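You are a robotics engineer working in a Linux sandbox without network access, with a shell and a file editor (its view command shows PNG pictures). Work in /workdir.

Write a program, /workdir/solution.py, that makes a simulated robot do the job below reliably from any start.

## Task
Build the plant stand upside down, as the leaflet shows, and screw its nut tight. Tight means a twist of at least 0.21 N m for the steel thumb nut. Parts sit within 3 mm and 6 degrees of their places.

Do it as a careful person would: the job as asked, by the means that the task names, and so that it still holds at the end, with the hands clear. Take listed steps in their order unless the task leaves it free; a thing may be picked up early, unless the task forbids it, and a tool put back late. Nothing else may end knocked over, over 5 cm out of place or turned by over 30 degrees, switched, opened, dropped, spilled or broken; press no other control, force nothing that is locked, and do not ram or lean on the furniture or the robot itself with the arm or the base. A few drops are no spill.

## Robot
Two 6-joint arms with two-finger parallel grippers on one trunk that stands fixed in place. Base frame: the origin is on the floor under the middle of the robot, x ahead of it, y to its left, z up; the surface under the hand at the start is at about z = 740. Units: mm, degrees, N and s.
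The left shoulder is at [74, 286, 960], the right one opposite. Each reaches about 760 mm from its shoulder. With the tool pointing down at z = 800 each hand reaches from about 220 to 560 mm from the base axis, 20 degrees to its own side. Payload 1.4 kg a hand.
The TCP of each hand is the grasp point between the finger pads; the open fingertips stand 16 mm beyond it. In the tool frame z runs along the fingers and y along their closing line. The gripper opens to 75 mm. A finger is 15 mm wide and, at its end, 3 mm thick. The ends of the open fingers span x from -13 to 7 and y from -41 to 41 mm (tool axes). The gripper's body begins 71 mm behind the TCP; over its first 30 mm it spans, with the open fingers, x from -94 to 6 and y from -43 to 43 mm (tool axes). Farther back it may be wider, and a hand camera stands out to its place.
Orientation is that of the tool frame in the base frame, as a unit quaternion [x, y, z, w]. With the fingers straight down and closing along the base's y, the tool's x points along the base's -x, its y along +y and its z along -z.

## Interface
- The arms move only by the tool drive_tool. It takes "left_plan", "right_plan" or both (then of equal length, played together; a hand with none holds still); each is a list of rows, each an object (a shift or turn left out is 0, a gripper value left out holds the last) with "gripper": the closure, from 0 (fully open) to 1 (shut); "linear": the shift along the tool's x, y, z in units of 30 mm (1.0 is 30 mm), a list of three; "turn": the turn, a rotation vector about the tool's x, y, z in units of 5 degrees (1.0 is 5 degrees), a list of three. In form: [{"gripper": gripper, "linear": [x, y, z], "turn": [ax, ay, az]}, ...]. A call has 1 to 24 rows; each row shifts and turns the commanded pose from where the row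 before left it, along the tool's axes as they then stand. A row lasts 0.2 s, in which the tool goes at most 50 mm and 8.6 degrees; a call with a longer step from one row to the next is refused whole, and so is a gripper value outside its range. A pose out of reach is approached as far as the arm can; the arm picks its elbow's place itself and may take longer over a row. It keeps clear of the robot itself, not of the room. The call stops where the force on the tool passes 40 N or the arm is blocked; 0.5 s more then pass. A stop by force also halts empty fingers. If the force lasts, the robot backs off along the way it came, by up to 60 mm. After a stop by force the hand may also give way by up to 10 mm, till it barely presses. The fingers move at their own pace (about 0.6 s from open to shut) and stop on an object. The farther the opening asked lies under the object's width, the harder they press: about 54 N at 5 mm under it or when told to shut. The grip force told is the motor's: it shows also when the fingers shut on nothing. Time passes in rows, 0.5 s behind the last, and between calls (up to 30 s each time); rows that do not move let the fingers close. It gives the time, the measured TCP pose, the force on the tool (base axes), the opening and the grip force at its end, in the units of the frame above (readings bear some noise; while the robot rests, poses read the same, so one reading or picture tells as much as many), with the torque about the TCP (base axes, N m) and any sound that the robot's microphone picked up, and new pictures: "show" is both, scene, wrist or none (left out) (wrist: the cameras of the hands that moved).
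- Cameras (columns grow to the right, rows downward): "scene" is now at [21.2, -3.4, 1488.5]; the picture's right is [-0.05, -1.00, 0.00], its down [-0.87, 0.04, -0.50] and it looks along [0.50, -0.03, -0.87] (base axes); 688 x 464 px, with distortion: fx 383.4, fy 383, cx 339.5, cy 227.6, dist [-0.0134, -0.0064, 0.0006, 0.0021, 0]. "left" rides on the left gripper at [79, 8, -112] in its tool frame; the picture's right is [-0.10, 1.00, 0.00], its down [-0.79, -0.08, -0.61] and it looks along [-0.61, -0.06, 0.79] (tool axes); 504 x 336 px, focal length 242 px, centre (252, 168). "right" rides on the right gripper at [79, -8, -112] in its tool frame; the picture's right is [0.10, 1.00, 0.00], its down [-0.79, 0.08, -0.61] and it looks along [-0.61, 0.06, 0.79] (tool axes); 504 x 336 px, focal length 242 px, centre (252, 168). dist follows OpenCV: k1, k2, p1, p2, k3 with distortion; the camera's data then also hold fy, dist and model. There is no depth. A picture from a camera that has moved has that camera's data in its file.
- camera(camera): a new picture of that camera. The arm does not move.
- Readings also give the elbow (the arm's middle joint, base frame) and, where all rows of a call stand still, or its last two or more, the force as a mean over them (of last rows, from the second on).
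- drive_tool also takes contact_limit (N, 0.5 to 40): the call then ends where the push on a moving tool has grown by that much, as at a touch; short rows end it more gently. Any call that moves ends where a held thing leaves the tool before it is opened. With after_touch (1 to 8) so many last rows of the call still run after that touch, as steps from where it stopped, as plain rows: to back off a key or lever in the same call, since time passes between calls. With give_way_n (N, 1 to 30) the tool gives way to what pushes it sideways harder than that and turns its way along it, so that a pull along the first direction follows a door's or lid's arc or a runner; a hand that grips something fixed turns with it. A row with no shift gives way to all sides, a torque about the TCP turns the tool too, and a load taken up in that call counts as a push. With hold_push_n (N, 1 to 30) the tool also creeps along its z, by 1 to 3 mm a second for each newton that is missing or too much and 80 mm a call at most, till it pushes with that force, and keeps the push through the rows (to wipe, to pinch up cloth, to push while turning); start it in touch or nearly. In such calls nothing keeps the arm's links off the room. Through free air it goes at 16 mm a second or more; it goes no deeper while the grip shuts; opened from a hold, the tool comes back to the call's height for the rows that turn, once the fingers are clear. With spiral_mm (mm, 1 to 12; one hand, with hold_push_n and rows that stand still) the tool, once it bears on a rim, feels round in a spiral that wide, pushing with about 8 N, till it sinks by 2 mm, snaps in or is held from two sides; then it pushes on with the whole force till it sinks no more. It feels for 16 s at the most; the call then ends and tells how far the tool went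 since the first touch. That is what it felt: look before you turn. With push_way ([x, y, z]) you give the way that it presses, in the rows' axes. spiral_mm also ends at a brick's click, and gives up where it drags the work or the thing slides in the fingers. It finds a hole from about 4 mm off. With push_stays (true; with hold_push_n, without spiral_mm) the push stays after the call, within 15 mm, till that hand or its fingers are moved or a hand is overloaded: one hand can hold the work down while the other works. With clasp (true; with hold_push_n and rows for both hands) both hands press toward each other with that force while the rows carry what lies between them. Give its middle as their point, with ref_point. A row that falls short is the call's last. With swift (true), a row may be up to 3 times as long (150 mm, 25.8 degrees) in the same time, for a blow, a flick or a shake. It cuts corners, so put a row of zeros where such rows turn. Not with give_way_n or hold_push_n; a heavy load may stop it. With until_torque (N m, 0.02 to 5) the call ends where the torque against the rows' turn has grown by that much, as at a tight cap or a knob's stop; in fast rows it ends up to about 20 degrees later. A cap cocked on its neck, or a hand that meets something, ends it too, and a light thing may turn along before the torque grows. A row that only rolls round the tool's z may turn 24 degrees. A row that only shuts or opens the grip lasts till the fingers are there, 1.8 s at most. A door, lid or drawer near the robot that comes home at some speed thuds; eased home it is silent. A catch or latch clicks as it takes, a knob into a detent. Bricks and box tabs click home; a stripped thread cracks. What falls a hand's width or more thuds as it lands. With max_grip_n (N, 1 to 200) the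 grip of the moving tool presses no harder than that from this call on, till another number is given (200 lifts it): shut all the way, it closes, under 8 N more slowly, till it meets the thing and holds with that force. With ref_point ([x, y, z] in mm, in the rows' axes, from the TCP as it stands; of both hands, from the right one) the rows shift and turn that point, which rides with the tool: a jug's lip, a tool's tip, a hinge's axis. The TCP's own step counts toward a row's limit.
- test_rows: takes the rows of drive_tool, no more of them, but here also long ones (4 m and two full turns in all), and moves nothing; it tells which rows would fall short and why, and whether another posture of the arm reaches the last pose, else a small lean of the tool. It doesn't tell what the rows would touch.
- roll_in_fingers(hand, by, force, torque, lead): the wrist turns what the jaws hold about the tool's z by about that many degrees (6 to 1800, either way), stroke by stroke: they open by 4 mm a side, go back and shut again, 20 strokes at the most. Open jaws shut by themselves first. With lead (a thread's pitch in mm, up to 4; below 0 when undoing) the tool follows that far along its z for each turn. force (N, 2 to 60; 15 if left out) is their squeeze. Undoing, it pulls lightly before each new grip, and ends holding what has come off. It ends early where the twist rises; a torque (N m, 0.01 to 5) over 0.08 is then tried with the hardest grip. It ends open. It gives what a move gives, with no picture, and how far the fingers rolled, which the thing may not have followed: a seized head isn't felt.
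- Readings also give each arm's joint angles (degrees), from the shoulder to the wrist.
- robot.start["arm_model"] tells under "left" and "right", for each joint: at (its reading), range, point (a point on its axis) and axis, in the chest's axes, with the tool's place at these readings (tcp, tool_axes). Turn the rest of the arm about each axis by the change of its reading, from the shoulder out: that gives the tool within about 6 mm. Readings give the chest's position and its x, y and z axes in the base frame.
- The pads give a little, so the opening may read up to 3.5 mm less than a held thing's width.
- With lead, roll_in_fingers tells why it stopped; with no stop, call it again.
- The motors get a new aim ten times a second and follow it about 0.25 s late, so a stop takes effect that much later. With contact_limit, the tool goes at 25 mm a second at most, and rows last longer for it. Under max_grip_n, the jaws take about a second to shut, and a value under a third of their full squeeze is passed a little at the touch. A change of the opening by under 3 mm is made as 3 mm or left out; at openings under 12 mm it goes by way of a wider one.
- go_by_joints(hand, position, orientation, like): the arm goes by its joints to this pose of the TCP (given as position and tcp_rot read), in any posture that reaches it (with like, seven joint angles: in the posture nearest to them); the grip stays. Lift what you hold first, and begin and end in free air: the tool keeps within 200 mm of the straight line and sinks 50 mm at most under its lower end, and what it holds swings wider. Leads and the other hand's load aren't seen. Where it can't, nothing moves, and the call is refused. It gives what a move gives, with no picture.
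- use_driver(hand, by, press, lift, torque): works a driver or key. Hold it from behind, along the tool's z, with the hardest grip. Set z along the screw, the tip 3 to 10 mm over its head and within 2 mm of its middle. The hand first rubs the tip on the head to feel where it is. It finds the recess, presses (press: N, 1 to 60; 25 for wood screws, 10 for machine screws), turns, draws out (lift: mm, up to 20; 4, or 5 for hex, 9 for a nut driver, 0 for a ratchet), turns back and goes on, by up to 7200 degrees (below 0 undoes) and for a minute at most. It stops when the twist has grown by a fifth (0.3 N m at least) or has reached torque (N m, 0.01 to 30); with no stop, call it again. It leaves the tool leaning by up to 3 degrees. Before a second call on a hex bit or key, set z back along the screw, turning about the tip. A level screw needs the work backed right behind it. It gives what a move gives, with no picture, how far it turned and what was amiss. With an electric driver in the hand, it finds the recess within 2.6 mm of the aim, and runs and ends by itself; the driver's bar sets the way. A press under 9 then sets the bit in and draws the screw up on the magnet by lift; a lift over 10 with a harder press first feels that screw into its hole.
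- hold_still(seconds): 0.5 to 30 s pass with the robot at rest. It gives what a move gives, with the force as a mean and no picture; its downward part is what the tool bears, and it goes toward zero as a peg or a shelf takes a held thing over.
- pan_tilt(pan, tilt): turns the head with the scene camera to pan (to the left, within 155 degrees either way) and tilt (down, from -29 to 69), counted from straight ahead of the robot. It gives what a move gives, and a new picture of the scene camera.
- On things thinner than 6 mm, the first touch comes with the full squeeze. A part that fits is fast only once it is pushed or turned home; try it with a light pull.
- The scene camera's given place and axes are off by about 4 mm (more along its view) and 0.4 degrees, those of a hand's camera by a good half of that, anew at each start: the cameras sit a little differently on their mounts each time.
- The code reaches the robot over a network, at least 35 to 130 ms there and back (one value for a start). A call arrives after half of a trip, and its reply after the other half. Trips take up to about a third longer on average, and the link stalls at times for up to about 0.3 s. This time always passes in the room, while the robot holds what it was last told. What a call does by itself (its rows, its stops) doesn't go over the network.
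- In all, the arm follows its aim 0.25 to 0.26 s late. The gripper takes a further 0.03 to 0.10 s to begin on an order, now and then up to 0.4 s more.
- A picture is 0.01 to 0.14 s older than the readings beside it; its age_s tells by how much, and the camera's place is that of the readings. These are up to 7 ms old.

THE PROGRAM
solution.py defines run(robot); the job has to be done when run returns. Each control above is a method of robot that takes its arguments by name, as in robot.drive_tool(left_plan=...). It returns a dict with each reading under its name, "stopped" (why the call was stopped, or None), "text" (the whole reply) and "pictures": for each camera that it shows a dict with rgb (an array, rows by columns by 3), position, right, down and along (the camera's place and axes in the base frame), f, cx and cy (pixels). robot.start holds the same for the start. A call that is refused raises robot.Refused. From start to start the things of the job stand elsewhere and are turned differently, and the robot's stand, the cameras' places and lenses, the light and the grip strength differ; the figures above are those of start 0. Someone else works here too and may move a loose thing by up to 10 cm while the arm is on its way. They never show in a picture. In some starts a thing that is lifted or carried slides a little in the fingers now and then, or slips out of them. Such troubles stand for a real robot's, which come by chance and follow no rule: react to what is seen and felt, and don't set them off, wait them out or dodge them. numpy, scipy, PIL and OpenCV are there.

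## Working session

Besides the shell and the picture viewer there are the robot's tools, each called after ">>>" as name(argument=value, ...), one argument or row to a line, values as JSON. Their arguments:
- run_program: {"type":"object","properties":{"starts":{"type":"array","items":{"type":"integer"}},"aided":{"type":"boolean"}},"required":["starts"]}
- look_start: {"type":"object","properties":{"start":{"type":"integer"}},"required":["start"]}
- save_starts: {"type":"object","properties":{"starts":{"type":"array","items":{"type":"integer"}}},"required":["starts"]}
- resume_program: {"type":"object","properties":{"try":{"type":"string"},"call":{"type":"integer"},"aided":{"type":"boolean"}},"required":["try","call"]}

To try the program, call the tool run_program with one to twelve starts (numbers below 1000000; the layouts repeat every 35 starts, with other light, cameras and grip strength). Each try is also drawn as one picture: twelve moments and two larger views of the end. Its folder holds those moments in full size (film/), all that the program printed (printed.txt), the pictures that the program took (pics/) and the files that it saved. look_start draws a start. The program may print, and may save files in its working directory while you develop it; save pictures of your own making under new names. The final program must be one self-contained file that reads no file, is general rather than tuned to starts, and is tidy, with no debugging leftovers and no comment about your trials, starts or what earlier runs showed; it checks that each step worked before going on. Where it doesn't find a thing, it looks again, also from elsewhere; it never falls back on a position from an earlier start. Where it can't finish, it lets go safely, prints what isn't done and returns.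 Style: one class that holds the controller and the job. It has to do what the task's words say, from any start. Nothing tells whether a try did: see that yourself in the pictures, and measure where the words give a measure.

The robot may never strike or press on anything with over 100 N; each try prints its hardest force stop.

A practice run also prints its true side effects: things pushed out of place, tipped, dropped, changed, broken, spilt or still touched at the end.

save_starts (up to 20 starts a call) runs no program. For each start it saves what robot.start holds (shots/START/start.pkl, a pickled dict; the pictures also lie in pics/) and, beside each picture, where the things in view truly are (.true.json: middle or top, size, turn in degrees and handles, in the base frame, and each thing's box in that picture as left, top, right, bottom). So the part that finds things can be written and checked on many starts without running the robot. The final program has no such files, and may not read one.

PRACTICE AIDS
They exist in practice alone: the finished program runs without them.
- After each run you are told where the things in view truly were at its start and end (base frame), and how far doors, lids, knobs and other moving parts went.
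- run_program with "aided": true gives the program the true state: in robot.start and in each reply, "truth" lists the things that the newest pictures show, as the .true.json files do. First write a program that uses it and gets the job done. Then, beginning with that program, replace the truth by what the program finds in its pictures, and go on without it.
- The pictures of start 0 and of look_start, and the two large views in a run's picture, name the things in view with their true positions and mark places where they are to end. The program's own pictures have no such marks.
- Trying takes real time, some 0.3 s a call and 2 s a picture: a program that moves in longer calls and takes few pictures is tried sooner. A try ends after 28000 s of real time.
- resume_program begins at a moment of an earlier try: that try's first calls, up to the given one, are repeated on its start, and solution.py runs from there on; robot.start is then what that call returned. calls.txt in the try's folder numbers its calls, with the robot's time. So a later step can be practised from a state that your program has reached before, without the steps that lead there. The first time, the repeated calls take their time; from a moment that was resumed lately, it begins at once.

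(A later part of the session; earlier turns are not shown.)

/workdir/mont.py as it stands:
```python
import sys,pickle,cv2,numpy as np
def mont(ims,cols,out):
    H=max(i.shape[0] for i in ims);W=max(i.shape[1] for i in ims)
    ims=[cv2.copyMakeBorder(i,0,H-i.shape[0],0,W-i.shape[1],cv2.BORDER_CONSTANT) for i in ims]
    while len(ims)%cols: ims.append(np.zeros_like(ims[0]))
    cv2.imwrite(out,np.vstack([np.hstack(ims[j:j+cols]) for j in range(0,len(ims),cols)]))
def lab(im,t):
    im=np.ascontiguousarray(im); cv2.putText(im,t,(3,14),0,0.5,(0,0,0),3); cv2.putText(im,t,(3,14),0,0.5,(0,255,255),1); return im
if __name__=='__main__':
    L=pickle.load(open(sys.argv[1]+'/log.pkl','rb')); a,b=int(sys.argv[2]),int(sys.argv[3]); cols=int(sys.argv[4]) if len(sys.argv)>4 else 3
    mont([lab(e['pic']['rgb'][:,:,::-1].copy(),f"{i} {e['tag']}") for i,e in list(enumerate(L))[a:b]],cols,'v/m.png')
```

```bash
cd /workdir; cat p/60_moving.py p/70_planning.py
```

```text
    # ------------------------------------------------------------ moving

    def drive(self, hand, path, free=True, push=0.0, twisting=0.0, **limits):
        """Leads an arm through joint readings, a row each. False if it was stopped.

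        The aims lead by what the joints' friction and the load need, and by what it takes to push a held
        part down (N) and to twist it (N m). In free air, what the arm falls short by is added to later aims.
        """
        weight, middle = self.load(hand)
        point = self.local[self.held(hand)][:3, 3] if self.held(hand) else np.zeros(3)
        steps = list(zip(path, np.broadcast_to(push, len(path)), np.broadcast_to(twisting, len(path))))
        for first in range(0, len(steps), 24):
            rows, travel = [], np.zeros(6)
            for q, force, torque in steps[first:first + 24]:
                travel += np.abs(q - self.wanted[hand])
                self.way[hand] = np.clip(self.way[hand] + (q - self.wanted[hand]) / 0.15, -1, 1)
                lead = self.trim[hand] + self.way[hand] * (JOINT_DRAG + JOINT_PLAY)
                lead += bend(hand, q, middle, weight * UP) + bend(hand, q, point, -force * UP, torque * UP)
                for part in between(self.aim[hand], links(hand, q + lead)[6], 48, 8.4):
                    step = twist(inv(self.aim[hand]) @ part)
                    rows.append({'linear': list(step[:3] / 30), 'turn': list(np.degrees(step[3:]) / 5),
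                                 'gripper': self.closure[hand]})
                    self.aim[hand] = part
                self.wanted[hand] = q
            if not self.send(hand, rows, travel, **limits):
                return False
        if free:
            short = self.wanted[hand] + self.way[hand] * JOINT_PLAY - self.joints[hand]
            self.trim[hand] = np.clip(self.trim[hand] + 0.35 * short, -1.5, 1.5)
        return True

    def send(self, hand, rows, travel, **limits):
        """Runs rows and takes over the readings. False if the arm was stopped or fell short."""
        for first in range(0, len(rows), 24):
            self.reply = self.robot.drive_tool(**{hand + '_plan': rows[first:first + 24]}, **limits)
            halted = bool(self.reply['stopped']) or 'out of reach' in self.reply['text']
            if halted:
                break
        self.read(hand, travel)
        if halted:
            self.aim[hand], self.wanted[hand] = tool_reading(self.reply, hand), self.joints[hand]
        return not halted

    def read(self, hand, travel):
        """Follows the play in an arm's joints, and lets its unexplained errors wander, as it has moved."""
        q = joints_for(hand, tool_reading(self.reply, hand))
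        moved = q - self.joints[hand]
        self.slack[hand] = np.where(travel > 1.5, self.way[hand], np.clip(self.slack[hand] + moved / 0.13, -1, 1))
        self.joints[hand] = q
        keep, at = np.exp(-0.04 - np.linalg.norm(travel) / 40), self.slot[hand, 'wander']
        self.errors[at] *= keep
        self.covariance[at, :] *= keep
        self.covariance[:, at] *= keep
        self.covariance[at, at] += (1 - keep ** 2) * ARM_ERRORS['wander']

    def goal(self, hand):
        """Where the tool was last meant to be."""
        q = self.wanted[hand]
        return self.base(hand) @ links(hand, q + self.joint_error(hand, q))[6]

    def follow(self, hand, poses, **limits):
        return self.drive(hand, self.joints_to(hand, np.asarray(poses)), **limits)

    def line(self, hand, T, mm=12, degrees=4, **limits):
        """Moves the tool straight to a pose, by at most so much a row."""
        return self.follow(hand, between(self.goal(hand), T, mm, degrees), **limits)

    def settle(self, hand, T, tolerance, point=(0, 0, 0), tries=4):
        """Nudges the tool till a point that rides with it is within a tolerance of where it is at T."""
        for _ in range(tries):
            miss = apply(T, point) - apply(self.pose(hand), point)
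            if np.linalg.norm(miss * [1, 1, 0.6]) < tolerance and angle_of(inv(T) @ self.pose(hand)) < 0.8:
                return True
            if not self.line(hand, T):
                break
        return False

    def grip(self, hand, opening, **limits):
        """Opens or shuts the fingers where the hand is. Gives the opening that they reach."""
        self.closure[hand] = float(np.clip(1 - opening / FULL_OPENING, 0, 1))
        self.send(hand, [{'gripper': self.closure[hand]}] * 3, np.zeros(6), **limits)
        return self.opening(hand)

    # ------------------------------------------------------------ keeping clear

    def obstacles(self, hand, leave_out=(), other_arm=True):
        things = [name for name in self.local if name not in [*leave_out, *self.riders(hand)]]
        solids = self.solids(things) + moved_solids(self.pose('board'), [TABLE, *BACKDROP]) + TRUNK
        other = OTHER[hand]
        if other_arm:
            solids += self.arm_room(other)
        return solids

    def arm_room(self, hand, tools=()):
        """The room that an arm takes up where it stands, and at tool poses that it is going to."""
        solids = self.arm_solids(hand) + moved_solids(self.pose(hand), finger_solids(self.opening(hand)))
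        for T in tools:
            solids += self.arm_solids(hand, self.joints_to(hand, T)) + moved_solids(T, finger_solids(self.opening(hand)))
        return [(pose, half + 10, rounding + 10) for pose, half, rounding in solids]

    def make_room(self, hand, tools):
        """Parks the other hand if it is near tool poses that this one is going to."""
        points = np.r_[hand_skin(hand, FULL_OPENING), self.carried(hand)]
        if self.clearance(hand, self.joints_to(hand, np.array(tools)), points, self.arm_room(OTHER[hand])).min() < 14:
            self.park(OTHER[hand])

    def carried(self, carrier):
        """Points all over a thing, or over what a hand holds, and over all that rides on it, in its axes."""
        points = [apply(inv(self.pose(carrier)) @ self.pose(name), SKIN[kind_of(name)])
                  for name in self.riders(carrier) if name not in SIDE]
        return np.concatenate(points + [np.zeros((0, 3))])

    def clearance(self, hand, q, points, solids):
        """For each row of joint readings: how far the arm, and points that ride with its tool, are from solids."""
        frames = self.base(hand) @ np.array(links(hand, q + self.joint_error(hand, q)))
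        result = distance(apply(frames[6], points).reshape(-1, 3), solids, 40).reshape(len(q), -1).min(1)
        result = np.minimum(result, body_room(hand, q) - 3)
        balls = np.concatenate([apply(frames[link], centres) for link, _, centres in ARM_BALLS], 1)
        radii = np.concatenate([[radius] * len(centres) for _, radius, centres in ARM_BALLS])
        return np.minimum(result, (distance(balls.reshape(-1, 3), solids, 90).reshape(len(q), -1) - radii).min(1))

    def doubt(self, hand):
        """How unsure the tool's place over the board is, in mm."""
        slopes = self.relative_slopes(hand, self.slopes('board'))[:3]
        return np.sqrt(np.trace(slopes @ self.covariance @ slopes.T))

    def route(self, hand, goal):
        """Joint readings from here to a goal, between which the arm and its load keep clear. None if none."""
        start, solids = self.wanted[hand], self.obstacles(hand)
        points = np.r_[hand_skin(hand, self.opening(hand)), self.carried(hand),
                       self.carried(hand)[::2] - 10 * self.pose(hand)[2, :3]]
        ends = np.array([start, goal])
        tools = self.base(hand) @ links(hand, ends + self.joint_error(hand, ends))[6]
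        margin, at_ends = min(12 + 1.5 * self.doubt(hand), 38), self.clearance(hand, ends, points, solids)
        lifted = np.array([shift(z=up) @ T @ shift(z=-back) for T in tools
                           for up, back in ((50, 0), (110, 0), (190, 0), (30, 50), (90, 70), (170, 90))])
        share = self.rng.uniform(size=(50, 1))
        scattered = start + (goal - start) * share + self.rng.normal([0, -18, 5, 0, 0, 0], [14, 14, 20, 22, 14, 14], (50, 6))
        stops = np.r_[self.joints_to(hand, lifted), scattered]
        stops = stops[joint_room(stops) > 3]
        nodes = np.r_[ends, stops[self.clearance(hand, stops, points, solids) > margin]]
        length = np.linalg.norm((nodes[:, None] - nodes) * [8, 8, 6, 4, 3, 2], axis=2)

        def open_between(a, b):
            q = np.linspace(nodes[a], nodes[b], int(length[a, b] / 14) + 3)
            marks = apply(links(hand, q)[6], [(0, 0, 0), (80, 0, -110)])[:, None]
            away = np.linalg.norm(marks - apply(links(hand, ends)[6], [(0, 0, 0), (80, 0, -110)]), axis=3).max(2)
            needed = np.minimum(margin, (at_ends - 1.5 + 0.12 * away).min(1))
            return all((self.clearance(hand, q[part], points, solids) > needed[part]).all()
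                       for part in (slice(2, None, 4), slice(None)))

        queue, before = [(0, 0, 0, 0)], {}
        for _ in range(400):
            if not queue or 1 in before:
                break
            _, cost, node, origin = heapq.heappop(queue)
            if node not in before and (node == 0 or open_between(origin, node)):
                before[node] = origin
                for other in set(range(len(nodes))) - set(before):
                    so_far = cost + length[node, other] + 40
                    heapq.heappush(queue, (so_far + 1.5 * length[other, 1], so_far, other, node))
        if 1 not in before:
            return None
        chain = [1]
        while chain[-1]:
            chain.append(before[chain[-1]])
        return nodes[chain[::-1]]

    def travel(self, hand, T):
        """Takes the tool to a pose through free air. False if there is no way or the arm was stopped."""
        route = self.route(hand, self.joints_to(hand, T))
        if route is None:
            return False
        path = []
        for a, b in zip(route, route[1:]):
            tools = links(hand, np.linspace(a, b, 21))[6]
            steps = inv(tools[:-1]) @ tools[1:]
            rows = 20 * max(np.linalg.norm(steps[:, :3, 3], axis=1).max() / (34 if self.held(hand) else 44),
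                            angle_of(steps).max() / 7.8)
            speed = np.r_[0.4, np.ones(max(int(np.ceil(rows - 0.95)), 0)), 0.4, 0.15]
            path += list(a + (b - a) * (np.cumsum(speed) / speed.sum())[:, None])
        return self.drive(hand, path)

    def reach(self, hand, T):
        """Travels to a pose, if need be after parking the other hand."""
        return self.travel(hand, T) or (self.holding(hand) is not False and self.park(OTHER[hand]) and self.travel(hand, T))

    def park(self, hand):
        """Takes a hand up and aside, out of the scene camera's view of the board."""
        middle = self.pose('board')[:3, 3]
        bearing = np.clip(np.degrees(np.arctan2(middle[1], middle[0])), -50, 50) / 2 + 47 * SIDE[hand]
        T = shoulder(hand) @ rz(bearing) @ shift(270, 0, 50) @ DOWN
        return np.linalg.norm((self.pose(hand) - T)[:3, 3]) < 40 or self.travel(hand, T)

    def go_and_see(self, hand, targets, ranges, heights, cost, keep_off=()):
        """Takes a hand's camera to where it has a free view of points. False if it finds no such place."""
        return any(self.travel(hand, T) for T in self.viewpoints(hand, targets, ranges, heights, cost, keep_off)[:3])

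    def viewpoints(self, hand, targets, ranges, heights, cost, keep_off):
        """Tool poses for a view of points, at given ranges and heights in degrees: the cheapest first."""
        middle = targets.mean(0)
        bearing, height, reach, roll = grid(np.arange(0, 360, 15), heights, ranges, np.arange(-150, 151, 30))
        sights = shift(*middle) @ rz(bearing) @ ry(90 + height) @ shift(z=-reach)
        tools = sights @ rz(90 + roll) @ rx(-19) @ inv(MOUNT[hand])
        q = self.joints_to(hand, tools)
        costs = np.abs(q - self.wanted[hand]) @ [1, 1, 0.7, 0.5, 0.5, 0.4] / 100 + (reach - min(ranges)) / 60
        costs += ramp(joint_room(q), 18, 5) + cost(sights[:, :3, 2]) + np.abs(roll) / 300
        order = np.argsort(costs)
        order = order[joint_room(q[order]) > 5][:900]
        solids, points = self.obstacles(hand) + list(keep_off), hand_skin(hand, self.opening(hand))
        screen = np.concatenate([apply(self.pose(name), MESH[kind_of(name)]['faces']) for name in self.local]
                                + [faces_of(TRUNK[:1] + self.arm_solids(OTHER[hand])),
                                   apply(self.pose(OTHER[hand]),
                                         fingers_mesh(self.opening(OTHER[hand]), FINGER_BULK)['faces'])])
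        found = []
        for first in range(0, len(order), 30):
            some = order[first:first + 30]
            if len(found) > 2 and costs[some[0]] > found[2][0]:
                break
            for i in some[self.clearance(hand, q[some], points, solids) > min(18 + 1.5 * self.doubt(hand), 39)]:
                view = inv(tools[i] @ MOUNT[hand])
                faces = apply(view, screen)
                covered = hidden(apply(view, targets), faces[faces[..., 2].min(1) > 5], 30).mean()
                found = sorted(found + [(costs[i] + 4 * covered, i)])
        return [tools[i] for _, i in found]

    # ------------------------------------------------------------ choosing grasps and places

    def strain(self, hand, tools):
        """What it costs to pass through the tool poses along the last axis but two: more near the joints' ends."""
        q = self.joints_to(hand, tools)
        room, elbow = joint_room(q).min(-1), q[..., 2].min(-1)
        return np.where(room > 3, 2.5 * ramp(room, 16, 3) ** 2 + 2 * ramp(elbow, 75, 30) ** 2, np.inf)

    def cramp(self, hand, tools, opening, solids, with_arm=True):
        """What it costs to have the hand at these poses: more near solids."""
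        points = hand_skin(hand, opening)
        tips, rest = points[points[:, 2] > -5], points[points[:, 2] <= -5]
        if distance(apply(tools, tips).reshape(-1, 3), solids, 5).min() < 0.3:
            return np.inf
        if with_arm:
            room = self.clearance(hand, self.joints_to(hand, tools), rest, solids).min()
        else:
            room = distance(apply(tools, rest).reshape(-1, 3), solids, 12).min()
        return 2 * ramp(room, 12, 3) ** 2 if room > 3 else np.inf

    def free_seats(self, name):
        """The poses on its parent that a part may still take."""
        _, seats, _ = SEATS[kind_of(name)]
        taken = [self.local[leg][:3, 3] for leg in LEGS if leg in self.fitted and name in LEGS]
        return np.array([seat for seat in seats if all(np.linalg.norm(seat[:3, 3] - at) > 15 for at in taken)])

    def ways_in(self, name, seats=None):
        """For given seats, or else all free ones: poses of a part from above the stand down to that seat."""
        parent, _, depth = SEATS[kind_of(name)]
        lifts = shift(z=np.linspace(depth + 15, 0, 4))
        return self.pose(parent) @ lifts @ (self.free_seats(name) if seats is None else seats)[:, None]

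    def choose(self, name, ways, hands=tuple(SIDE), limit=np.inf, known=None):
        """The best way to take a part and lead it along one of several ways, each a row of its poses.

        Gives the cost, hand, grasp, width and number of the way, or None if nothing is cheaper than the limit.
        Calls that differ only by the stand's place may share what is known about cramped grasps.
        """
        kind = kind_of(name)
        riders = self.riders(name)
        stand = [] if kind == 'top' else [other for other in self.riders('top') if other not in riders]
        known = {} if known is None else known
        best = None
        for hand in hands:
            holding = self.held(hand) == name
            grasps, widths, costs = GRASPS[kind]
            if holding:
                grasps, widths, costs = inv(self.local[name])[None], [self.opening(hand)], np.zeros(1)
            at = self.pose(name) @ grasps
            picks = np.stack([backed_off(at, 45), backed_off(at, 20), at, shift(z=50 * (kind != 'top')) @ at], 1)
            if hand not in known:
                known[hand] = (costs if holding else costs + self.strain(hand, picks) + self.mistrust(hand, at),
                               np.full(len(grasps), 0.0 if holding else np.nan), np.full((len(grasps), len(ways)), np.nan))
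            costs, at_pick, at_stand = known[hand]
            usable = np.flatnonzero(costs + np.nan_to_num(at_pick) + np.nan_to_num(at_stand).min(1) < limit)
            tools = ways[None] @ grasps[usable, None, None]
            totals = costs[usable, None] + self.strain(hand, tools)
            around = self.obstacles(hand, riders + stand, False)
            for flat in np.argsort(totals, None)[:600]:
                i, way = np.unravel_index(flat, totals.shape)
                cost, grasp, width = totals[i, way], usable[i], widths[usable[i]]
                if cost >= limit:
                    break
                passed = np.r_[tools[i, way], backed_off(tools[i, way, -1:], 30)]
                if np.isnan(at_stand[grasp, way]) and at_pick[grasp] != np.inf:
                    at_stand[grasp, way] = self.cramp(hand, passed, width + 12, self.solids(stand), False)
                if np.isnan(at_pick[grasp]) and cost + at_stand[grasp, way] < limit:
                    at_pick[grasp] = self.cramp(hand, picks[grasp, :3], opening_for(kind, width),
                                                around + self.solids(riders + stand))
                cost += at_stand[grasp, way] + at_pick[grasp]
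                if cost < limit:
                    cost += self.cramp(hand, passed, width + 12, around)
                if cost < limit:
                    limit, best = cost, (cost, hand, grasps[grasp], width, way)
        return best

    def mistrust(self, hand, tools):
        """What it costs to go near the tool poses that a hand has failed to reach."""
        result = np.zeros(len(tools))
        for T in self.unreached[hand]:
            apart = inv(T) @ tools
            result += 2 * np.exp(-np.linalg.norm(apart[:, :3, 3], axis=1) / 30 - angle_of(apart) / 20)
        return result

    def spots(self, name, cost):
        """Free places on the board for a part, each with what it costs: the cheapest first, well apart."""
        x, y = grid(np.arange(-130, 131, 10.0), np.arange(-370, 371, 10.0))
        board = self.pose('board')
        places = apply(board, np.c_[x, y, 0 * x])
        radius = np.linalg.norm((self.carried(name) - MIDDLE[kind_of(name)] * [1, 1, 0])[:, :2], axis=1).max()
        solids = self.solids(set(self.local) - {'board', *self.riders(name), *self.riders('left'), *self.riders('right')})
        room = np.min([distance(places + z * UP, solids + TRUNK, 250) for z in (3, 100, 150)], 0) - radius
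        inside = np.minimum(160 - np.abs(x), 400 - np.abs(y))
        costs = cost(places) + 1.5 * ramp(room, 60, 10) ** 2 + ramp(inside, 90, 50) ** 2
        chosen = []
        for i in np.argsort(costs):
            if room[i] > 10 and inside[i] >= 55 and all(np.linalg.norm(places[i] - place) > 45 for _, place in chosen):
                chosen.append((costs[i], places[i]))
        return chosen

    def choose_stand_move(self, name, limit):
        """Where to carry the stand so that a part can be fitted at a cost under a limit. None if nowhere."""
        local, now = self.local['top'], self.pose('top')

        def cost(places):
            reach = {hand: np.linalg.norm((places - shoulder(hand)[:3, 3])[:, :2], axis=1) for hand in SIDE}
            return (ramp(reach['right'], 400, 560) * 3) ** 2 / 2 + ramp(reach['left'], 430, 650) * 1.5 + (
                ramp(np.minimum(*reach.values()), 340, 240) * 2 + np.linalg.norm(places - now[:3, 3], axis=1) / 400)

        best, known = None, {}
        stay = (cost(now[None, :3, 3])[0], now[:3, 3])
        for place_cost, place in [stay] + self.spots('top', cost)[:5]:
            for spin in sorted(np.arange(-165, 181, 15), key=abs):
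                extra = 0.5 * place_cost + abs(spin) / 400
                if extra >= limit:
                    break
                target = shift(*(place - now[:3, 3])) @ now @ rz(spin)
                self.local['top'] = inv(self.pose('board')) @ target
                fitting = self.choose(name, self.ways_in(name), limit=limit - extra, known=known)
                self.local['top'] = local
                way = self.stand_way(target) if fitting else None
                if way is not None:
                    carrying = self.choose('top', way[None, ::max(len(way) // 4, 1)], limit=3 * (limit - extra - fitting[0]))
                    if carrying:
                        limit, best = extra + fitting[0] + carrying[0] / 3, target
        return best

    def stand_way(self, target):
        """Poses of the stand on its way to a target, low over the board. None if something is in the way."""
        now = self.pose('top')
        solids = self.solids(set(self.local) - {'board', *self.riders('top'), *self.riders('left'), *self.riders('right')})
        for lift in (7, 30):
            way = shift(z=lift) @ np.r_[now[None], between(now, target, 20, 6)]
            room = distance(apply(way, self.carried('top')).reshape(-1, 3), solids + TRUNK, 10).reshape(len(way), -1).min(1)
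            if room.min() > min(8, room[0] - 1):
                return way
        return None
```

```bash
cd /workdir; cat p/80_job.py p/85_nut.py p/90_run.py
```

```text
    # ------------------------------------------------------------ finding the parts

    def loose(self):
        return [name for name in PARTS if name not in self.fitted and self.parent.get(name, 'board') == 'board']

    def survey(self):
        """Looks over the table with the scene camera, and searches for the parts that are not where expected."""
        for hand in SIDE:
            self.park(hand)
        picture = self.look('scene')
        for name in self.loose():
            if name not in self.local or name in self.missed:
                self.find(picture, name)

    def begin(self):
        """Finds the board and the parts, and learns how far the arms' readings are off."""
        picture = self.note('scene', self.reply['pictures']['scene'])
        for pan in (0, -45, 45, None):
            if self.find_board(picture):
                break
            if pan is None:
                raise RuntimeError('the board is not found')
            picture = self.note('scene', self.robot.pan_tilt(pan=pan, tilt=58)['pictures']['scene'])
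        self.find(picture, 'top')
        for hand in SIDE:
            self.park(hand)
        x, y, _ = apply(self.pose('board'), (0, 70, 0))
        reply = self.robot.pan_tilt(pan=float(np.degrees(np.arctan2(y, x))), tilt=60)
        self.covariance[self.slot['scene', 'mount'], self.slot['scene', 'mount']] += spread(1, 0.15)
        picture = self.take_in(self.note('scene', reply['pictures']['scene']), ['top'])
        for name in self.loose():
            self.find(picture, name)
        for hand in SIDE:
            self.calibrate(hand)

    def calibrate(self, hand):
        """Looks at the board from three sides, so that the filter learns an arm's errors."""
        targets = apply(self.pose('board'), [(20, 170 * SIDE[hand], 20)])
        ahead = (targets[0] - shoulder(hand)[:3, 3]) * [1, 1, 0]
        for aside, height, reach in ((0, 60, 400), (-60, 45, 350), (60, 45, 350)):
            wanted = apply(rz(aside), unit(ahead)) * np.cos(np.radians(height)) - UP * np.sin(np.radians(height))
            if self.go_and_see(hand, targets, [reach, reach + 50], [height - 10, height, height + 10],
                               lambda sights: 6 * np.linalg.norm(sights - wanted, axis=1)):
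                self.look(hand)
        if self.doubt(hand) > 10:
            raise RuntimeError(f'the {hand} camera does not make out the board')
        self.park(hand)

    def nearest_hand(self, point):
        hands = [hand for hand in SIDE if not self.held(hand)]
        return min(hands, key=lambda hand: np.linalg.norm(point - shoulder(hand)[:3, 3]))

    def search_near(self, name, point, reach):
        """Searches for a part with a hand's camera that looks at a point from this far."""
        hand = self.nearest_hand(point)
        if not self.held(OTHER[hand]):
            self.park(OTHER[hand])
        if self.opening(hand) < 60:
            self.grip(hand, FULL_OPENING)
        if not self.go_and_see(hand, point[None], [reach, reach + 40, reach + 90], [40, 50, 60, 70],
                               lambda sights: 2 * sights[:, 2] + self.rng.uniform(0, 0.3, len(sights))):
            return False
        return self.find(self.look(hand, self.riders(name)), name)

    def locate(self, name):
        """Makes sure from close by how a loose part lies. If it is not there, searches the whole table."""
        for x, y in [(None, None)] * 3 + [(0, 380), (-60, 130), (60, -100), (0, -400), (-120, 500), (130, 500)]:
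            if name in self.local and name not in self.missed:
                middle = apply(self.pose(name), MIDDLE[kind_of(name)])
                if self.search_near(name, middle, 300 if name == 'top' else 210):
                    return
                self.missed.add(name)
            if x is None:
                self.survey()
            else:
                self.search_near(name, apply(self.pose('board'), (x, y, 0)), 360)
        raise RuntimeError(f'the {name} is not found')

    # ------------------------------------------------------------ taking and letting go

    def take(self, name, hand, grasp, width):
        """Grips a part. False if it is not where it was, or the fingers do not close on it."""
        kind = kind_of(name)
        self.make_room(hand, [backed_off(self.pose(name) @ grasp, mm) for mm in (0, 45)])
        if abs(self.opening(hand) - opening_for(kind, width)) > 4:
            self.grip(hand, opening_for(kind, width))
        if not self.reach(hand, backed_off(self.pose(name) @ grasp, 45)):
            self.unreached[hand].append(self.pose(name) @ grasp)
            return False
        if self.parent[name] == 'board':
            self.loosen(name, (2.5, 2.5, 0), (0, 0, 2.5))
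        self.look(hand)
        if name in self.missed:
            return False
        reached = self.line(hand, backed_off(self.pose(name) @ grasp, 14))
        self.look(hand)
        reached = reached and self.line(hand, self.pose(name) @ grasp, mm=5)
        if reached:
            self.settle(hand, self.pose(name) @ grasp, 1.3)
        else:
            self.unreached[hand].append(self.pose(name) @ grasp)
        if not reached or abs(self.grip(hand, 0) - width + 1) > 3:
            self.let_go(hand, width)
            self.missed.add(name)
            return False
        tool = self.pose(hand)
        self.attach(name, hand)
        self.loosen(name, (0.6, 2, 0.6), (1.5, 0.7, 1.5), tool)
        self.constrain(hand, name, grasp, (20, 0.3, 20), (3 if kind in ROUND else 0.5, 20, 3 if kind in ROUND else 0.5))
        self.width[hand] = self.opening(hand)
        return True

    def holding(self, hand):
        """Whether the fingers are still on what they took; None if they took nothing. A lost part counts as missed."""
        name = self.held(hand)
        if name and (abs(self.opening(hand) - self.width[hand]) > 2.5 or 'left the tool' in str(self.reply['stopped'])):
            self.attach(name, 'board')
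            self.missed.add(name)
        return name and bool(self.held(hand))

    def let_go(self, hand, width):
        """Takes the strain out of an arm, opens its fingers and draws them back."""
        self.drive(hand, [self.joints[hand]], free=False)
        self.grip(hand, min(width + 14, FULL_OPENING))
        self.line(hand, backed_off(self.goal(hand), 45))

    def measure_held(self, hand, *cameras):
        """Measures a held part anew, since it may have slid in the fingers."""
        self.loosen(self.held(hand), (0.7, 0.15, 0.7), (0.3, 1.0, 0.3), self.pose(hand))
        for camera in cameras:
            self.look(camera)

    def jolt(self):
        """Allows for the stand and its loose-fitting parts having been nudged."""
        self.loosen('top', (1, 1, 0), (0, 0, 0.8))
        for name in self.fitted:
            self.loosen(name, (0.15, 0.15, 0), (0.1, 0.1, 0.5))

    def move_stand(self, target):
        """Carries the stand by its rod, low over the board."""
        way = self.stand_way(target)
        choice = None if way is None else self.choose('top', way[None, ::max(len(way) // 4, 1)])
        if not choice or not self.take('top', *choice[1:4]):
            return
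        hand = choice[1]
        grasp = inv(self.local['top'])
        weight = self.load(hand)[0]
        self.follow(hand, [self.goal(hand)] * 3, free=False, push=np.array([0.7, 0.4, 0.1]) * weight)
        self.line(hand, way[0] @ grasp)
        if self.holding(hand) and self.follow(hand, np.r_[way, way[-1:]] @ grasp):
            self.line(hand, way[-1] @ grasp)
            down = between(way[-1], shift(z=-1) @ target, 3, 4)
            self.follow(hand, np.r_[down, [down[-1]] * 3] @ grasp, free=False,
                        push=np.r_[np.zeros(len(down)), 0.3, 0.6, 0.9] * weight)
        if self.holding(hand):
            self.attach('top', 'board')
            self.put('top', 'board', level(self.local['top']), spread((3, 3, 0.3), (0.25, 0.25, 3)))
        self.let_go(hand, 20)
        self.look(hand)

    # ------------------------------------------------------------ fitting

    def offset(self, name, seat):
        """Where a part is, seen from its seat."""
        return (inv(self.pose(SEATS[kind_of(name)][0]) @ seat) @ self.pose(name))[:3, 3]

    def height(self, name, seat):
        return self.offset(name, seat)[2]

    def tool_over(self, name, seat, height, aside=(0, 0)):
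        """The tool pose at which a held part is at a height over its seat."""
        return self.pose(SEATS[kind_of(name)][0]) @ seat @ shift(*aside, height) @ inv(self.local[name])

    def watch(self, name, seat, height):
        """Brings the free hand's camera to where it sees, from the side, how a held part meets the stand."""
        hand = self.parent[name]
        spot = self.pose(SEATS[kind_of(name)][0]) @ seat @ shift(z=height)
        targets = apply(spot, WATCHED[kind_of(name)])
        own = unit((targets.mean(0) - self.eye(hand)[:3, 3]) * [1, 1, 0])
        seated = self.tool_over(name, seat, 0)
        needed = self.arm_room(hand, [self.tool_over(name, seat, height), seated, backed_off(seated, 45)])
        if self.opening(OTHER[hand]) < 70:
            self.grip(OTHER[hand], FULL_OPENING)
        past_fingers = 0.65 * (name == 'nut')
        if self.go_and_see(OTHER[hand], targets, [180, 210, 240, 280, 330], [5, 15, 25, 35, 45], lambda sights:
                           3 * (np.abs(sights @ own) - past_fingers) ** 2 + 3 * np.abs(sights[:, 2] + 0.35), needed):
            return [OTHER[hand]]
        return []

    def within_reach(self, name, seat):
        """Whether a part is still held, and so that its hand can lead it to a seat."""
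        hand = self.parent[name]
        return hand in SIDE and self.holding(hand) and bool(self.choose(name, self.ways_in(name, seat[None]), [hand]))

    def enter(self, name, seat, gate, watchers):
        """Leads a held part past the height at which it meets its hole or pins. False if it stays on the rim.

        Each dab that ends on the rim rules out the spots around it; the next goes where the hole is likeliest.
        """
        hand = self.parent[name]
        spots = np.stack(grid(*[np.arange(-4, 4.1, 0.4)] * 2), -1)
        apart = np.linalg.norm(spots[:, None] - spots, axis=2)
        outward = (0.5 * (name in LEGS), 0)
        odds = np.exp(-np.linalg.norm(spots - outward, axis=1) / 0.6)
        for dab in range(10):
            if dab % 2 == 0:
                self.line(hand, self.tool_over(name, seat, gate + 6, outward), mm=6)
                self.measure_held(hand, hand, *watchers)
            if not self.within_reach(name, seat):
                return False
            aside = spots[np.argmax(np.exp(-apart ** 2 / 2) @ odds)]
            heights = gate + np.array([5, 4, 2, 0, -2, -4, -4.5, -5])
            way = np.r_[between(self.goal(hand), self.tool_over(name, seat, heights[0], aside), 5, 2),
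                        [self.tool_over(name, seat, z, aside) for z in heights[1:]]]
            self.follow(hand, way, free=False, push=np.r_[np.zeros(len(way) - 3), 0.5, 1, 1.5])
            rim = self.offset(name, seat)
            if rim[2] > gate + 4 or np.linalg.norm(rim[:2]) > 6:
                return False
            if rim[2] > gate - 3:
                circle = rim[:2] + 1.5 * apply(rz(np.arange(0, 360, 60)), (1, 0, 0))[:, 0, :2]
                self.follow(hand, [self.tool_over(name, seat, rim[2] - 3, at) for at in [*circle, rim[:2]]],
                            free=False, push=2.5)
            if self.height(name, seat) < gate - 3:
                return bool(self.holding(hand))
            odds *= 1 - 0.9 * np.exp(-(np.linalg.norm(spots - rim[:2], axis=1) / 1.3) ** 4)
            self.jolt()
        return False

    def lower(self, name, seat):
        """Slides a held part down its rod, pins or slot, with as much push as it resists with, till it stops."""
        hand = self.parent[name]
        push, step, stalls = 0.5, 8.0, 0
        for _ in range(30):
            before = self.height(name, seat)
            wanted = max(before - step, min(before, 0) - 1)
            heights = np.linspace(before, wanted, int(step / 5) + 3)[1:]
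            rocking = rz(1.5 * stalls * np.sin(np.linspace(0, 2 * np.pi, len(heights))))
            self.follow(hand, [self.tool_over(name, seat @ rock, z) for rock, z in zip(rocking, heights)], free=False, push=push)
            now = self.height(name, seat)
            stalls = stalls + 1 if before - now < 0.7 else 0
            if not self.holding(hand) or stalls > (0 if now < 1.2 else 4):
                return
            push = np.clip(push + 0.3 * (now - wanted) + bool(stalls), 2 if now < 4 else 0.5, 6)
            step = np.clip(1.5 * (before - now) + 3, 3 + 4 * bool(stalls), 24)

    def hover(self, name, seat):
        """Brings a held part over its seat, with room for it to slide in the fingers, and measures it there."""
        hand, depth = self.parent[name], SEATS[kind_of(name)][2]
        self.make_room(hand, [self.tool_over(name, seat, z) for z in (depth + 16, depth / 2, 0)])
        tools = np.array([self.tool_over(name, seat, depth + above) for above in (28, 22, 15)])
        if not self.reach(hand, tools[np.argmax(np.minimum(joint_room(self.joints_to(hand, tools)), 8))]):
            return False
        self.jolt()
        self.measure_held(hand, hand)
        return self.within_reach(name, seat)

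    def fit_part(self, name, seat):
        """Leads a held part to a seat and lets it go there. If it does not go in, it is lifted clear again."""
        hand, gate = self.parent[name], GATES[kind_of(name)]
        parent, _, depth = SEATS[kind_of(name)]
        if not self.hover(name, seat):
            return
        if gate < depth - 1:
            self.line(hand, self.tool_over(name, seat, depth + 6))
            self.line(hand, self.tool_over(name, seat, gate + 20), mm=8)
        watchers = self.watch(name, seat, gate)
        self.measure_held(hand, *watchers)
        self.mark(f'{name}_gate')
        if not self.within_reach(name, seat) or not self.enter(name, seat, gate, watchers):
            rise = depth + 20 - self.height(name, seat) if self.held(hand) else 30
            self.line(hand, shift(z=rise) @ self.pose(hand), mm=6)
            return
        self.lower(name, seat)
        self.attach(name, parent)
        self.fitted.append(name)
        self.let_go(hand, self.width[hand])
        self.put(name, parent, seat, spread((0.4, 0.4, 2), (0.5, 0.7, 1.5)))
        self.jolt()
        for camera in [hand, *watchers]:
            self.look(camera)
        self.say(name, 'seated at', self.offset(name, seat))

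    def add(self, name):
        """Fetches a part and fits it."""
        for _ in range(6):
            hand = self.parent.get(name)
            if hand not in SIDE:
                if hand != 'rack':
                    self.locate(name)
                choice = self.choose(name, self.ways_in(name))
                if not choice or choice[0] > EASY[kind_of(name)]:
                    target = self.choose_stand_move(name, choice[0] - 0.4 if choice else 12)
                    if target is not None:
                        self.locate('top')
                        self.move_stand(target)
                        choice = self.choose(name, self.ways_in(name))
                if not choice or not self.take(name, *choice[1:4]):
                    continue
                hand = choice[1]
                self.line(hand, shift(z=50) @ self.goal(hand), mm=8)
                if not self.holding(hand):
                    continue
                self.measure_held(hand, hand)
                self.mark(f'{name}_held')
            choice = self.choose(name, self.ways_in(name), [hand])
            if not choice:
                raise RuntimeError(f'the {name} cannot be brought to its place')
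            self.fit_part(name, self.free_seats(name)[choice[4]])
            if name in self.fitted:
                self.mark(f'{name}_done')
                return
        raise RuntimeError(f'the {name} is not fitted')

    def mark(self, tag):
        pass

    def build(self):
        if 'board' not in self.local:
            self.begin()
            self.mark('begun')
        for name in PARTS[1:]:
            if name not in self.fitted:
                self.add(name)
        self.tighten()
        self.mark('tight')
        for hand in SIDE:
            self.park(hand)
        self.look('scene')


    # ------------------------------------------------------------ screwing

    def on_nut(self, bearings, lean):
        """Tool poses that hold the nut anywhere on its way down the thread."""
        return shift(*(self.pose('top') @ NUT_HOME)[:3, 3]) @ pinch(0, 4, bearings, lean)

    def choose_stroke(self):
        """The hand, the clockwise bearings and the lean of the longest stroke that can turn the nut."""
        best = (60, None)
        for hand in SIDE:
            x, y, _ = (self.pose('top') - shoulder(hand))[:3, 3]
            bearings = np.degrees(np.arctan2(y, x)) + np.arange(120, -121, -8)
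            points = hand_skin(hand, 44)
            around = self.obstacles(hand, ['plate', 'nut'], False)
            for lean in (15, 20, 25, 30):
                q = self.joints_to(hand, self.on_nut(bearings, lean))
                good = (joint_room(q) > 9) & (q[:, 2] > 45) & (self.clearance(hand, q, points, around) > 8)
                run = max((np.array(run)[good[run]] for run in np.split(np.arange(len(q)), np.flatnonzero(~good))), key=len)
                spare = max(len(run) - 21, 0)
                run = run[spare // 2:][:21]
                if 8 * len(run) - 2 * (lean - 15) > best[0]:
                    best = (8 * len(run) - 2 * (lean - 15), (hand, bearings[run], lean))
        return best[1]

    def follow_stand(self, cameras):
        """Measures the stand and its nut anew, after the stand may have been turned along."""
        self.jolt()
        self.loosen('top', (1, 1, 0), (0, 0, 2))
        self.loosen('nut', (0.1, 0.1, 0.6), (0.2, 0.2, 0))
        for camera in cameras:
            picture = self.snap(camera)
            if camera == cameras[0]:
                self.local['top'] = self.spun(picture, self.whole('top'), np.arange(-90, 9, 1.5), self.local['top'],
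                                              self.screen(picture, self.riders('top')))
            self.take_in(picture)

    def stroke(self, hand, tools, idle):
        """Turns the gripped nut through tool poses. Gives the twist that it took at the end, in N m.

        While the nut runs freely, the readings of the twist are added to idle: they are the joints' friction.
        From just above its home, the hand presses the stand onto the board so that it does not turn along.
        """
        high = self.height('nut', NUT_HOME) > 1.3
        at, push, twists = 0, 1.5, [0.0] * 3
        while at < len(tools) - 1 and np.mean(twists[-3:]) < TWIST and twists[-1] < 1.5 * TWIST:
            if twists[-1] > 0.17 or not high:
                push = 8 + 0.5 * max(sum(twist > 0.2 for twist in twists) - 4, 0)
            count = 5 if push < 2 else 2 if twists[-1] < 0.17 else 1
            part = tools[at + 1:at + 1 + count]
            at += count
            if not self.follow(hand, np.r_[part, [part[-1]] * 2], free=False, push=push):
                break
            reading = self.reply[hand + '_ft_torque'][2]
            twists.append(reading - np.median(idle))
            if push < 2:
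                idle.append(reading)
        self.drive(hand, [self.wanted[hand]] * 2, free=False, push=np.array([push / 2, 0]) * (not self.reply['stopped']))
        self.say('stroke', np.round(twists[3:], 2).tolist(), 'push', push, 'idle', np.median(idle))
        return np.mean(sorted(twists)[-3:])

    def tighten(self):
        """Screws the nut down, stroke by stroke, till it takes the twist that it should."""
        plan = self.choose_stroke()
        if plan is None:
            raise RuntimeError('the nut is out of reach for turning')
        hand, bearings, lean = plan
        middle = len(bearings) // 2
        tools = self.on_nut(bearings, lean)
        needed = self.arm_room(hand, np.r_[tools[::4], tools[-1:], backed_off(tools[middle:middle + 1], 30)])
        self.make_room(hand, tools[::4])
        self.grip(hand, 48)
        if not self.reach(hand, backed_off(tools[middle], 25)):
            raise RuntimeError('the nut is out of reach for turning')
        self.grip(OTHER[hand], FULL_OPENING)
        watching = self.go_and_see(OTHER[hand], apply(self.pose('nut'), [(0, 0, 0), (0, 0, -7)]), [200, 240, 280, 330],
                                   [5, 15, 25, 35], lambda sights: 3 * np.abs(sights[:, 2] + 0.2), needed)
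        cameras = [hand, OTHER[hand]][:1 + watching]
        self.follow_stand(cameras)
        self.line(hand, self.on_nut(bearings[middle], lean), mm=6)
        idle, reached = [0.1], 0.0
        for _ in range(45):
            tools = self.on_nut(bearings, lean)
            self.follow(hand, tools[np.argmin(angle_of(inv(tools) @ self.goal(hand)))::-1])
            self.follow_stand(cameras)
            tools = self.on_nut(bearings, lean)
            self.settle(hand, tools[0], 1.2)
            if abs(self.grip(hand, 0) - 28.6) < 2:
                reached = self.stroke(hand, tools, idle)
            self.drive(hand, [self.joints[hand]], free=False)
            self.grip(hand, 44)
            self.say('nut at', self.offset('nut', NUT_HOME), 'top', self.pose('top')[:3, 3], heading(self.pose('top')))
            if reached >= TWIST:
                break
        self.follow_stand(cameras)
        self.line(hand, backed_off(self.goal(hand), 20), mm=6)
        self.twist = reached

def run(robot):
    StandBuilder(robot).build()
```

```bash
cd /workdir; cat ed.py lg.sh t6.py lib.py; cat t6.txt | head -50; cp -r p p_031
```

```text
def sub(f,a,b):
    f='/workdir/p/'+f+'.py' if '.' not in f else f
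    s=open(f).read(); assert s.count(a)==1,(f,s.count(a),a); open(f,'w').write(s.replace(a,b))
def cut(f,a,b,new):
    f='/workdir/p/'+f+'.py' if '.' not in f else f
    s=open(f).read(); assert s.count(a)==1,(f,s.count(a),a); i=s.index(a); j=s.index(b,i+1) if b else len(s); open(f,'w').write(s[:i]+new+s[j:])
#!/bin/bash
# lg.sh RUN [pattern]: short log
f=$(ls -d /workdir/runs/$1*|head -1)/log.txt
python3 - "$f" "${2:-}" <<'P'
import sys,re
for l in open(sys.argv[1]):
    l=l.rstrip()
    if ' look ' in l:
        h,_,rest=l.partition(' look '); keep=[w for w in rest.split() if not re.match(r'(board|rack|socket):',w)]
        l=h+' look '+' '.join(keep)
        if sys.argv[2]=='q' and 'MISSED' not in l: continue
    if sys.argv[2]=='q' and '    at ' in l: continue
    print(l[:200])
P
from lib import *
for i in ([int(a) for a in sys.argv[1:]] or range(35)):
    b=ideal(i); t=time.time(); s=f'{i:2d} '
    for n in PARTS[1:]:
        c=b.choose(n,b.ways_in(n))
        if not c or c[0]>EASY[kind_of(n)]:
            T=b.choose_stand_move(n,c[0]-.4 if c else 12)
            if T is not None:
                s+=f'[{T[0,3]:.0f},{T[1,3]:.0f},{wrap(heading(T)-heading(b.pose("top"))):.0f}]'; b.local['top']=inv(b.pose('board'))@T; c=b.choose(n,b.ways_in(n))
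        s+=describe(b,n,c).replace('lean','').replace('leg','L')+' '
        p=SEATS[kind_of(n)][0]; b.put(n,p,b.free_seats(n)[c[4] if c else 0],spread(.1,.1)); b.fitted.append(n)
    print(s,f'{time.time()-t:.0f}s',flush=True)
import os,glob,pickle,sys,time,json
exec(''.join(open(f).read() for f in sorted(glob.glob('/workdir/p/[1-8]*.py'))))
from mont import mont,lab
np.set_printoptions(precision=2,suppress=True,linewidth=170)
def draw(pic,outs,box_=None,k=2,gamma=.8):
    x0,y0,x1,y1=box_ or (0,0,*pic['rgb'].shape[1::-1])
    im=pic['rgb'][y0:y1,x0:x1,::-1].astype(np.float32)/255
    im=(np.clip(cv2.resize(im,None,fx=k,fy=k,interpolation=cv2.INTER_CUBIC),0,1)**gamma*255).astype(np.uint8).copy()
    for uv in outs:
        for u,v in uv: cv2.circle(im,(int((u-x0+.5)*k*16-8),int((v-y0+.5)*k*16-8)),10 if k<3 else 16,(255,0,255),-1,cv2.LINE_AA,4)
    return im
def start(i): return pickle.load(open(f'/workdir/shots/{i}/start.pkl','rb'))
def overlay(b,pic,box_=None,k=2,gamma=.8,text=''):
    v=inv(b.eye(pic['camera'])); im=draw(pic,[outline(pic,MESH[kind_of(n)],v@b.pose(n),b.screen(pic,[n]),3 if k>1.5 else 5)['pixels'] for n in b.local],box_,k,gamma)
    return lab(im,text)
class Fake:
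    def __init__(s,st): s.start=st
def ideal(i):
    """A builder that knows layout i from the truth."""
    from g2 import true_world
    W=true_world(i); b=StandBuilder(Fake(start(i%35))); z=spread(.1,.1); b.covariance*=1e-4
    b.put('board',None,W['board'],z)
    for n,l in HOLDERS.items(): b.put(n,'board',l,z)
    for l in LEGS: b.put(l,'rack',IN_RACK[l],z)
    for n in('top','cleat','pillar','plate','nut'):
        if n not in W: W[n]=W['board']@shift(0,350,0)
        T=W[n]
        if n=='pillar' and W.get('pillar_tilt',0)>45: T=T@shift(z=63.5)@rz(90)@ry(W['pillar_tilt'])@shift(z=-63.5); T=shift(z=(752 if apply(T,[0,0,63.5])[2]>768 else 740)-apply(T,SKIN[n])[:,2].min())@T
        b.put(n,'board',inv(W['board'])@T,z)
    return b
def describe(b,n,c):
    if c is None: return f'{n}:NONE'
    G=c[2]; return f"{n}:{c[0]:.1f}{c[1][0]},lean{180-tilt(G):.0f}"+(f',x{G[0,3]:.0f}' if n=='cleat' else '')
def load(run,n,st=None):
    """builder and picture at call n of a run"""
    d=glob.glob(f'/workdir/runs/{run}*')[0]; b=StandBuilder(Fake(start(0)))
    if isinstance(n,str): b.__dict__.update(pickle.load(open(f'{d}/st/{n}.pkl','rb'))[1]); return b
    s,p=pickle.load(open(f'{d}/pk/{n:03d}.pkl','rb')); b.__dict__.update(s); return b,p
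 0 cleat:3.8r,10,x-32 pillar:0.2r,45 L1:0.9r,30 [365,-20,0]L2:0.5r,22 [365,-20,-60]L3:0.6r,18 [365,-20,-90]L4:0.5r,18 plate:1.0l,20 nut:0.6l,15  5s
 1 [488,-153,-30]cleat:2.1r,45,x37 pillar:0.7l,65 L1:0.7r,26 L2:0.7r,26 [406,-64,-45]L3:0.7r,18 [406,-64,-90]L4:0.5r,18 plate:1.6l,35 nut:1.0l,30  4s
 2 [388,19,30]cleat:1.4l,30,x5 pillar:0.0l,35 L1:0.7r,26 L2:1.1r,30 [388,19,60]L3:1.8r,22 [388,19,105]L4:1.7r,18 plate:0.8l,15 nut:0.5l,15  3s
 3 [308,-13,-45]cleat:1.4l,30,x5 pillar:0.0l,35 L1:0.5r,22 L2:0.5r,22 L3:0.9r,18 [308,-13,75]L4:0.4r,18 plate:1.2l,30 nut:0.3l,0  3s
 4 [315,70,-30]cleat:2.3l,5,x-13 pillar:0.3l,50 L1:0.6r,26 [315,70,45]L2:0.7r,26 [315,70,75]L3:1.4r,18 [315,70,105]L4:1.3r,18 plate:0.1l,0 nut:0.0l,0  3s
 5 cleat:2.9l,45,x-37 pillar:0.2l,45 [395,60,-30]L1:1.2r,30 [395,60,75]L2:1.2r,30 L3:NONE L4:NONE plate:1.2l,25 nut:0.6l,15  2s
 6 cleat:2.3l,30,x-41 pillar:0.2l,45 [318,41,0]L1:0.5r,26 L2:0.5r,26 [318,41,-60]L3:0.8r,18 [318,41,-90]L4:0.6r,18 plate:0.1l,0 nut:0.0l,0  2s
 7 [410,-57,-75]cleat:1.9l,30,x-5 pillar:0.2l,45 L1:0.5r,26 L2:0.5r,22 [410,-57,45]L3:0.8r,18 [410,-57,90]L4:0.6r,18 plate:1.2l,30 nut:1.0l,30  4s
 8 cleat:2.2l,45,x-37 pillar:0.4l,55 [365,-10,0]L1:0.5r,22 L2:0.5r,22 [365,-10,60]L3:0.7r,18 [365,-10,90]L4:0.6r,18 plate:0.8l,20 nut:0.7l,20  2s
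 9 [400,30,-15]cleat:2.8l,5,x-13 pillar:0.0l,35 L1:0.9r,30 L2:1.2r,30 [400,30,-105]L3:3.2r,22 [400,30,-90]L4:3.2r,22 plate:1.4l,30 nut:0.6l,15  3s
10 [496,-29,-30]cleat:2.4r,40,x48 pillar:0.3l,50 [397,-6,0]L1:0.6r,26 L2:0.8r,26 [397,-6,-60]L3:1.3r,18 [397,-6,-90]L4:1.1r,18 plate:1.3l,30 nut:0.7l,20  3s
11 cleat:2.5l,45,x37 pillar:0.7l,65 L1:0.9r,30 [367,-46,0]L2:0.5r,22 [367,-46,45]L3:0.6r,18 [367,-46,90]L4:0.4r,18 plate:0.9l,20 nut:0.8l,20  2s
12 [395,20,-15]cleat:2.4l,20,x9 pillar:NONE L1:0.8r,30 L2:1.0r,30 [395,20,-75]L3:2.0r,22 [395,20,-90]L4:2.0r,22 plate:1.5l,35 nut:0.6l,15  3s
13 [418,-24,-15]cleat:1.7l,30,x-5 pillar:0.1l,40 L1:0.7r,26 L2:0.7r,26 [418,-24,-75]L3:1.5r,18 [418,-24,-90]L4:1.5r,18 plate:1.4l,30 nut:0.9l,25  3s
14 cleat:2.1l,45,x37 pillar:1.4l,85 L1:0.5r,22 L2:0.5r,22 L3:0.6r,18 [343,-124,-60]L4:0.4r,18 plate:0.1r,0 nut:1.1l,30  2s
15 cleat:2.0l,30,x-41 pillar:0.0l,35 L1:1.0l,30 [317,79,0]L2:0.8r,26 [287,39,-45]L3:0.6r,18 [287,39,-90]L4:0.5r,18 plate:0.0l,0 nut:0.0l,0  2s
16 [346,9,-45]cleat:1.4l,30,x5 pillar:0.0l,35 L1:0.5r,22 L2:0.5r,22 [346,9,-45]L3:0.7r,18 [346,9,-90]L4:0.6r,18 plate:1.0r,25 nut:0.4l,10  3s
17 cleat:2.6l,45,x37 pillar:0.3l,50 [396,23,15]L1:0.8r,30 L2:1.1r,30 [396,23,75]L3:2.1r,22 [396,23,90]L4:2.1r,22 plate:1.0l,25 nut:0.6l,15  2s
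18 cleat:2.6l,30,x5 pillar:0.1l,40 [358,33,0]L1:0.6r,26 L2:0.6r,26 [358,33,-75]L3:1.3r,18 [358,33,-105]L4:1.1r,18 plate:1.1l,25 nut:0.3l,10  2s
19 cleat:2.9l,30,x-41 pillar:1.0l,85 [396,10,15]L1:0.7r,26 L2:0.9r,26 [396,10,75]L3:1.8r,22 [396,10,90]L4:1.7r,18 plate:0.8l,20 nut:0.6l,15  2s
20 cleat:2.7l,35,x-60 pillar:2.9r,65 L1:0.7r,26 L2:0.8r,26 [348,-8,-60]L3:0.6r,18 [348,-8,-90]L4:0.5r,18 plate:0.8l,20 nut:0.5l,10  3s
21 cleat:1.5l,30,x5 pillar:0.0l,35 L1:0.5r,22 L2:0.5r,22 L3:0.6r,18 [305,-43,-90]L4:0.4r,18 plate:0.6l,15 nut:0.5l,10  2s
22 cleat:3.0l,45,x-37 pillar:0.3l,50 [395,20,15]L1:0.8r,30 L2:1.0r,30 [395,20,75]L3:2.0r,22 [395,20,90]L4:2.0r,22 plate:1.3l,30 nut:0.6l,15  2s
23 cleat:3.0r,30,x5 pillar:0.5l,60 [410,-63,0]L1:0.5r,22 L2:0.5r,22 [410,-63,60]L3:0.7r,18 [410,-63,90]L4:0.6r,18 plate:1.7l,40 nut:1.0l,30  3s
24 cleat:2.7l,30,x-41 pillar:0.0l,35 [315,30,0]L1:0.5r,22 L2:0.5r,22 [315,30,-60]L3:0.7r,18 [315,30,-90]L4:0.5r,18 plate:0.1l,0 nut:0.1l,0  2s
25 cleat:3.0l,45,x37 pillar:0.4l,50 [397,3,0]L1:0.7r,26 L2:0.7r,26 [397,3,90]L3:1.5r,18 [397,3,90]L4:1.5r,18 plate:1.3l,30 nut:0.7l,20  2s
26 [352,45,30]cleat:1.6l,30,x5 pillar:0.0l,35 L1:0.7r,26 L2:0.8r,26 [352,45,75]L3:1.5r,18 [352,45,90]L4:1.4r,18 plate:1.1l,25 nut:0.9l,25  2s
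27 cleat:2.1l,45,x-37 pillar:0.6l,65 L1:0.5r,22 L2:0.5r,22 [303,-47,30]L3:0.6r,18 [303,-47,-75]L4:0.4r,18 plate:0.9r,20 nut:0.5l,15  2s
28 [346,7,30]cleat:4.0l,5,x49 pillar:0.0l,35 L1:0.5r,22 L2:0.5r,22 [346,7,60]L3:0.7r,18 [346,7,90]L4:0.5r,18 plate:1.1l,25 nut:0.4l,10  4s
29 cleat:2.1l,45,x37 pillar:0.6l,65 L1:1.1l,30 L2:1.4r,30 [335,84,-15]L3:3.0r,22 [335,84,-90]L4:3.0r,22 plate:0.6l,0 nut:0.0l,0  2s
30 cleat:2.5r,25,x-16 pillar:0.0r,35 L1:0.5r,26 L2:0.6r,26 [314,-60,30]L3:0.6r,18 [314,-60,-75]L4:0.4r,18 plate:0.7l,15 nut:0.6l,15  2s
31 [365,-10,-30]cleat:1.4l,30,x-5 pillar:0.0l,35 L1:0.5r,22 L2:0.5r,22 [365,-10,-30]L3:0.7r,18 [365,-10,-90]L4:0.6r,18 plate:1.0l,20 nut:0.6l,15  3s
32 cleat:2.4r,5,x13 pillar:0.0r,35 L1:2.0r,14 L2:0.6r,18 L3:0.6r,18 [355,-126,0]L4:0.5r,18 plate:0.0r,0 nut:0.2r,0  3s
33 [395,0,-15]cleat:1.6l,30,x-5 pillar:0.0l,35 L1:0.6r,26 L2:0.7r,26 [395,0,-75]L3:1.4r,18 [395,0,-90]L4:1.3r,18 plate:1.3l,30 nut:0.7l,20  2s
34 [395,20,-15]cleat:1.4l,30,x-5 pillar:0.0l,35 L1:0.8r,30 L2:1.0r,30 [395,20,-75]L3:2.0r,22 [395,20,-90]L4:2.0r,22 plate:1.5l,35 nut:0.6l,15  3s
```

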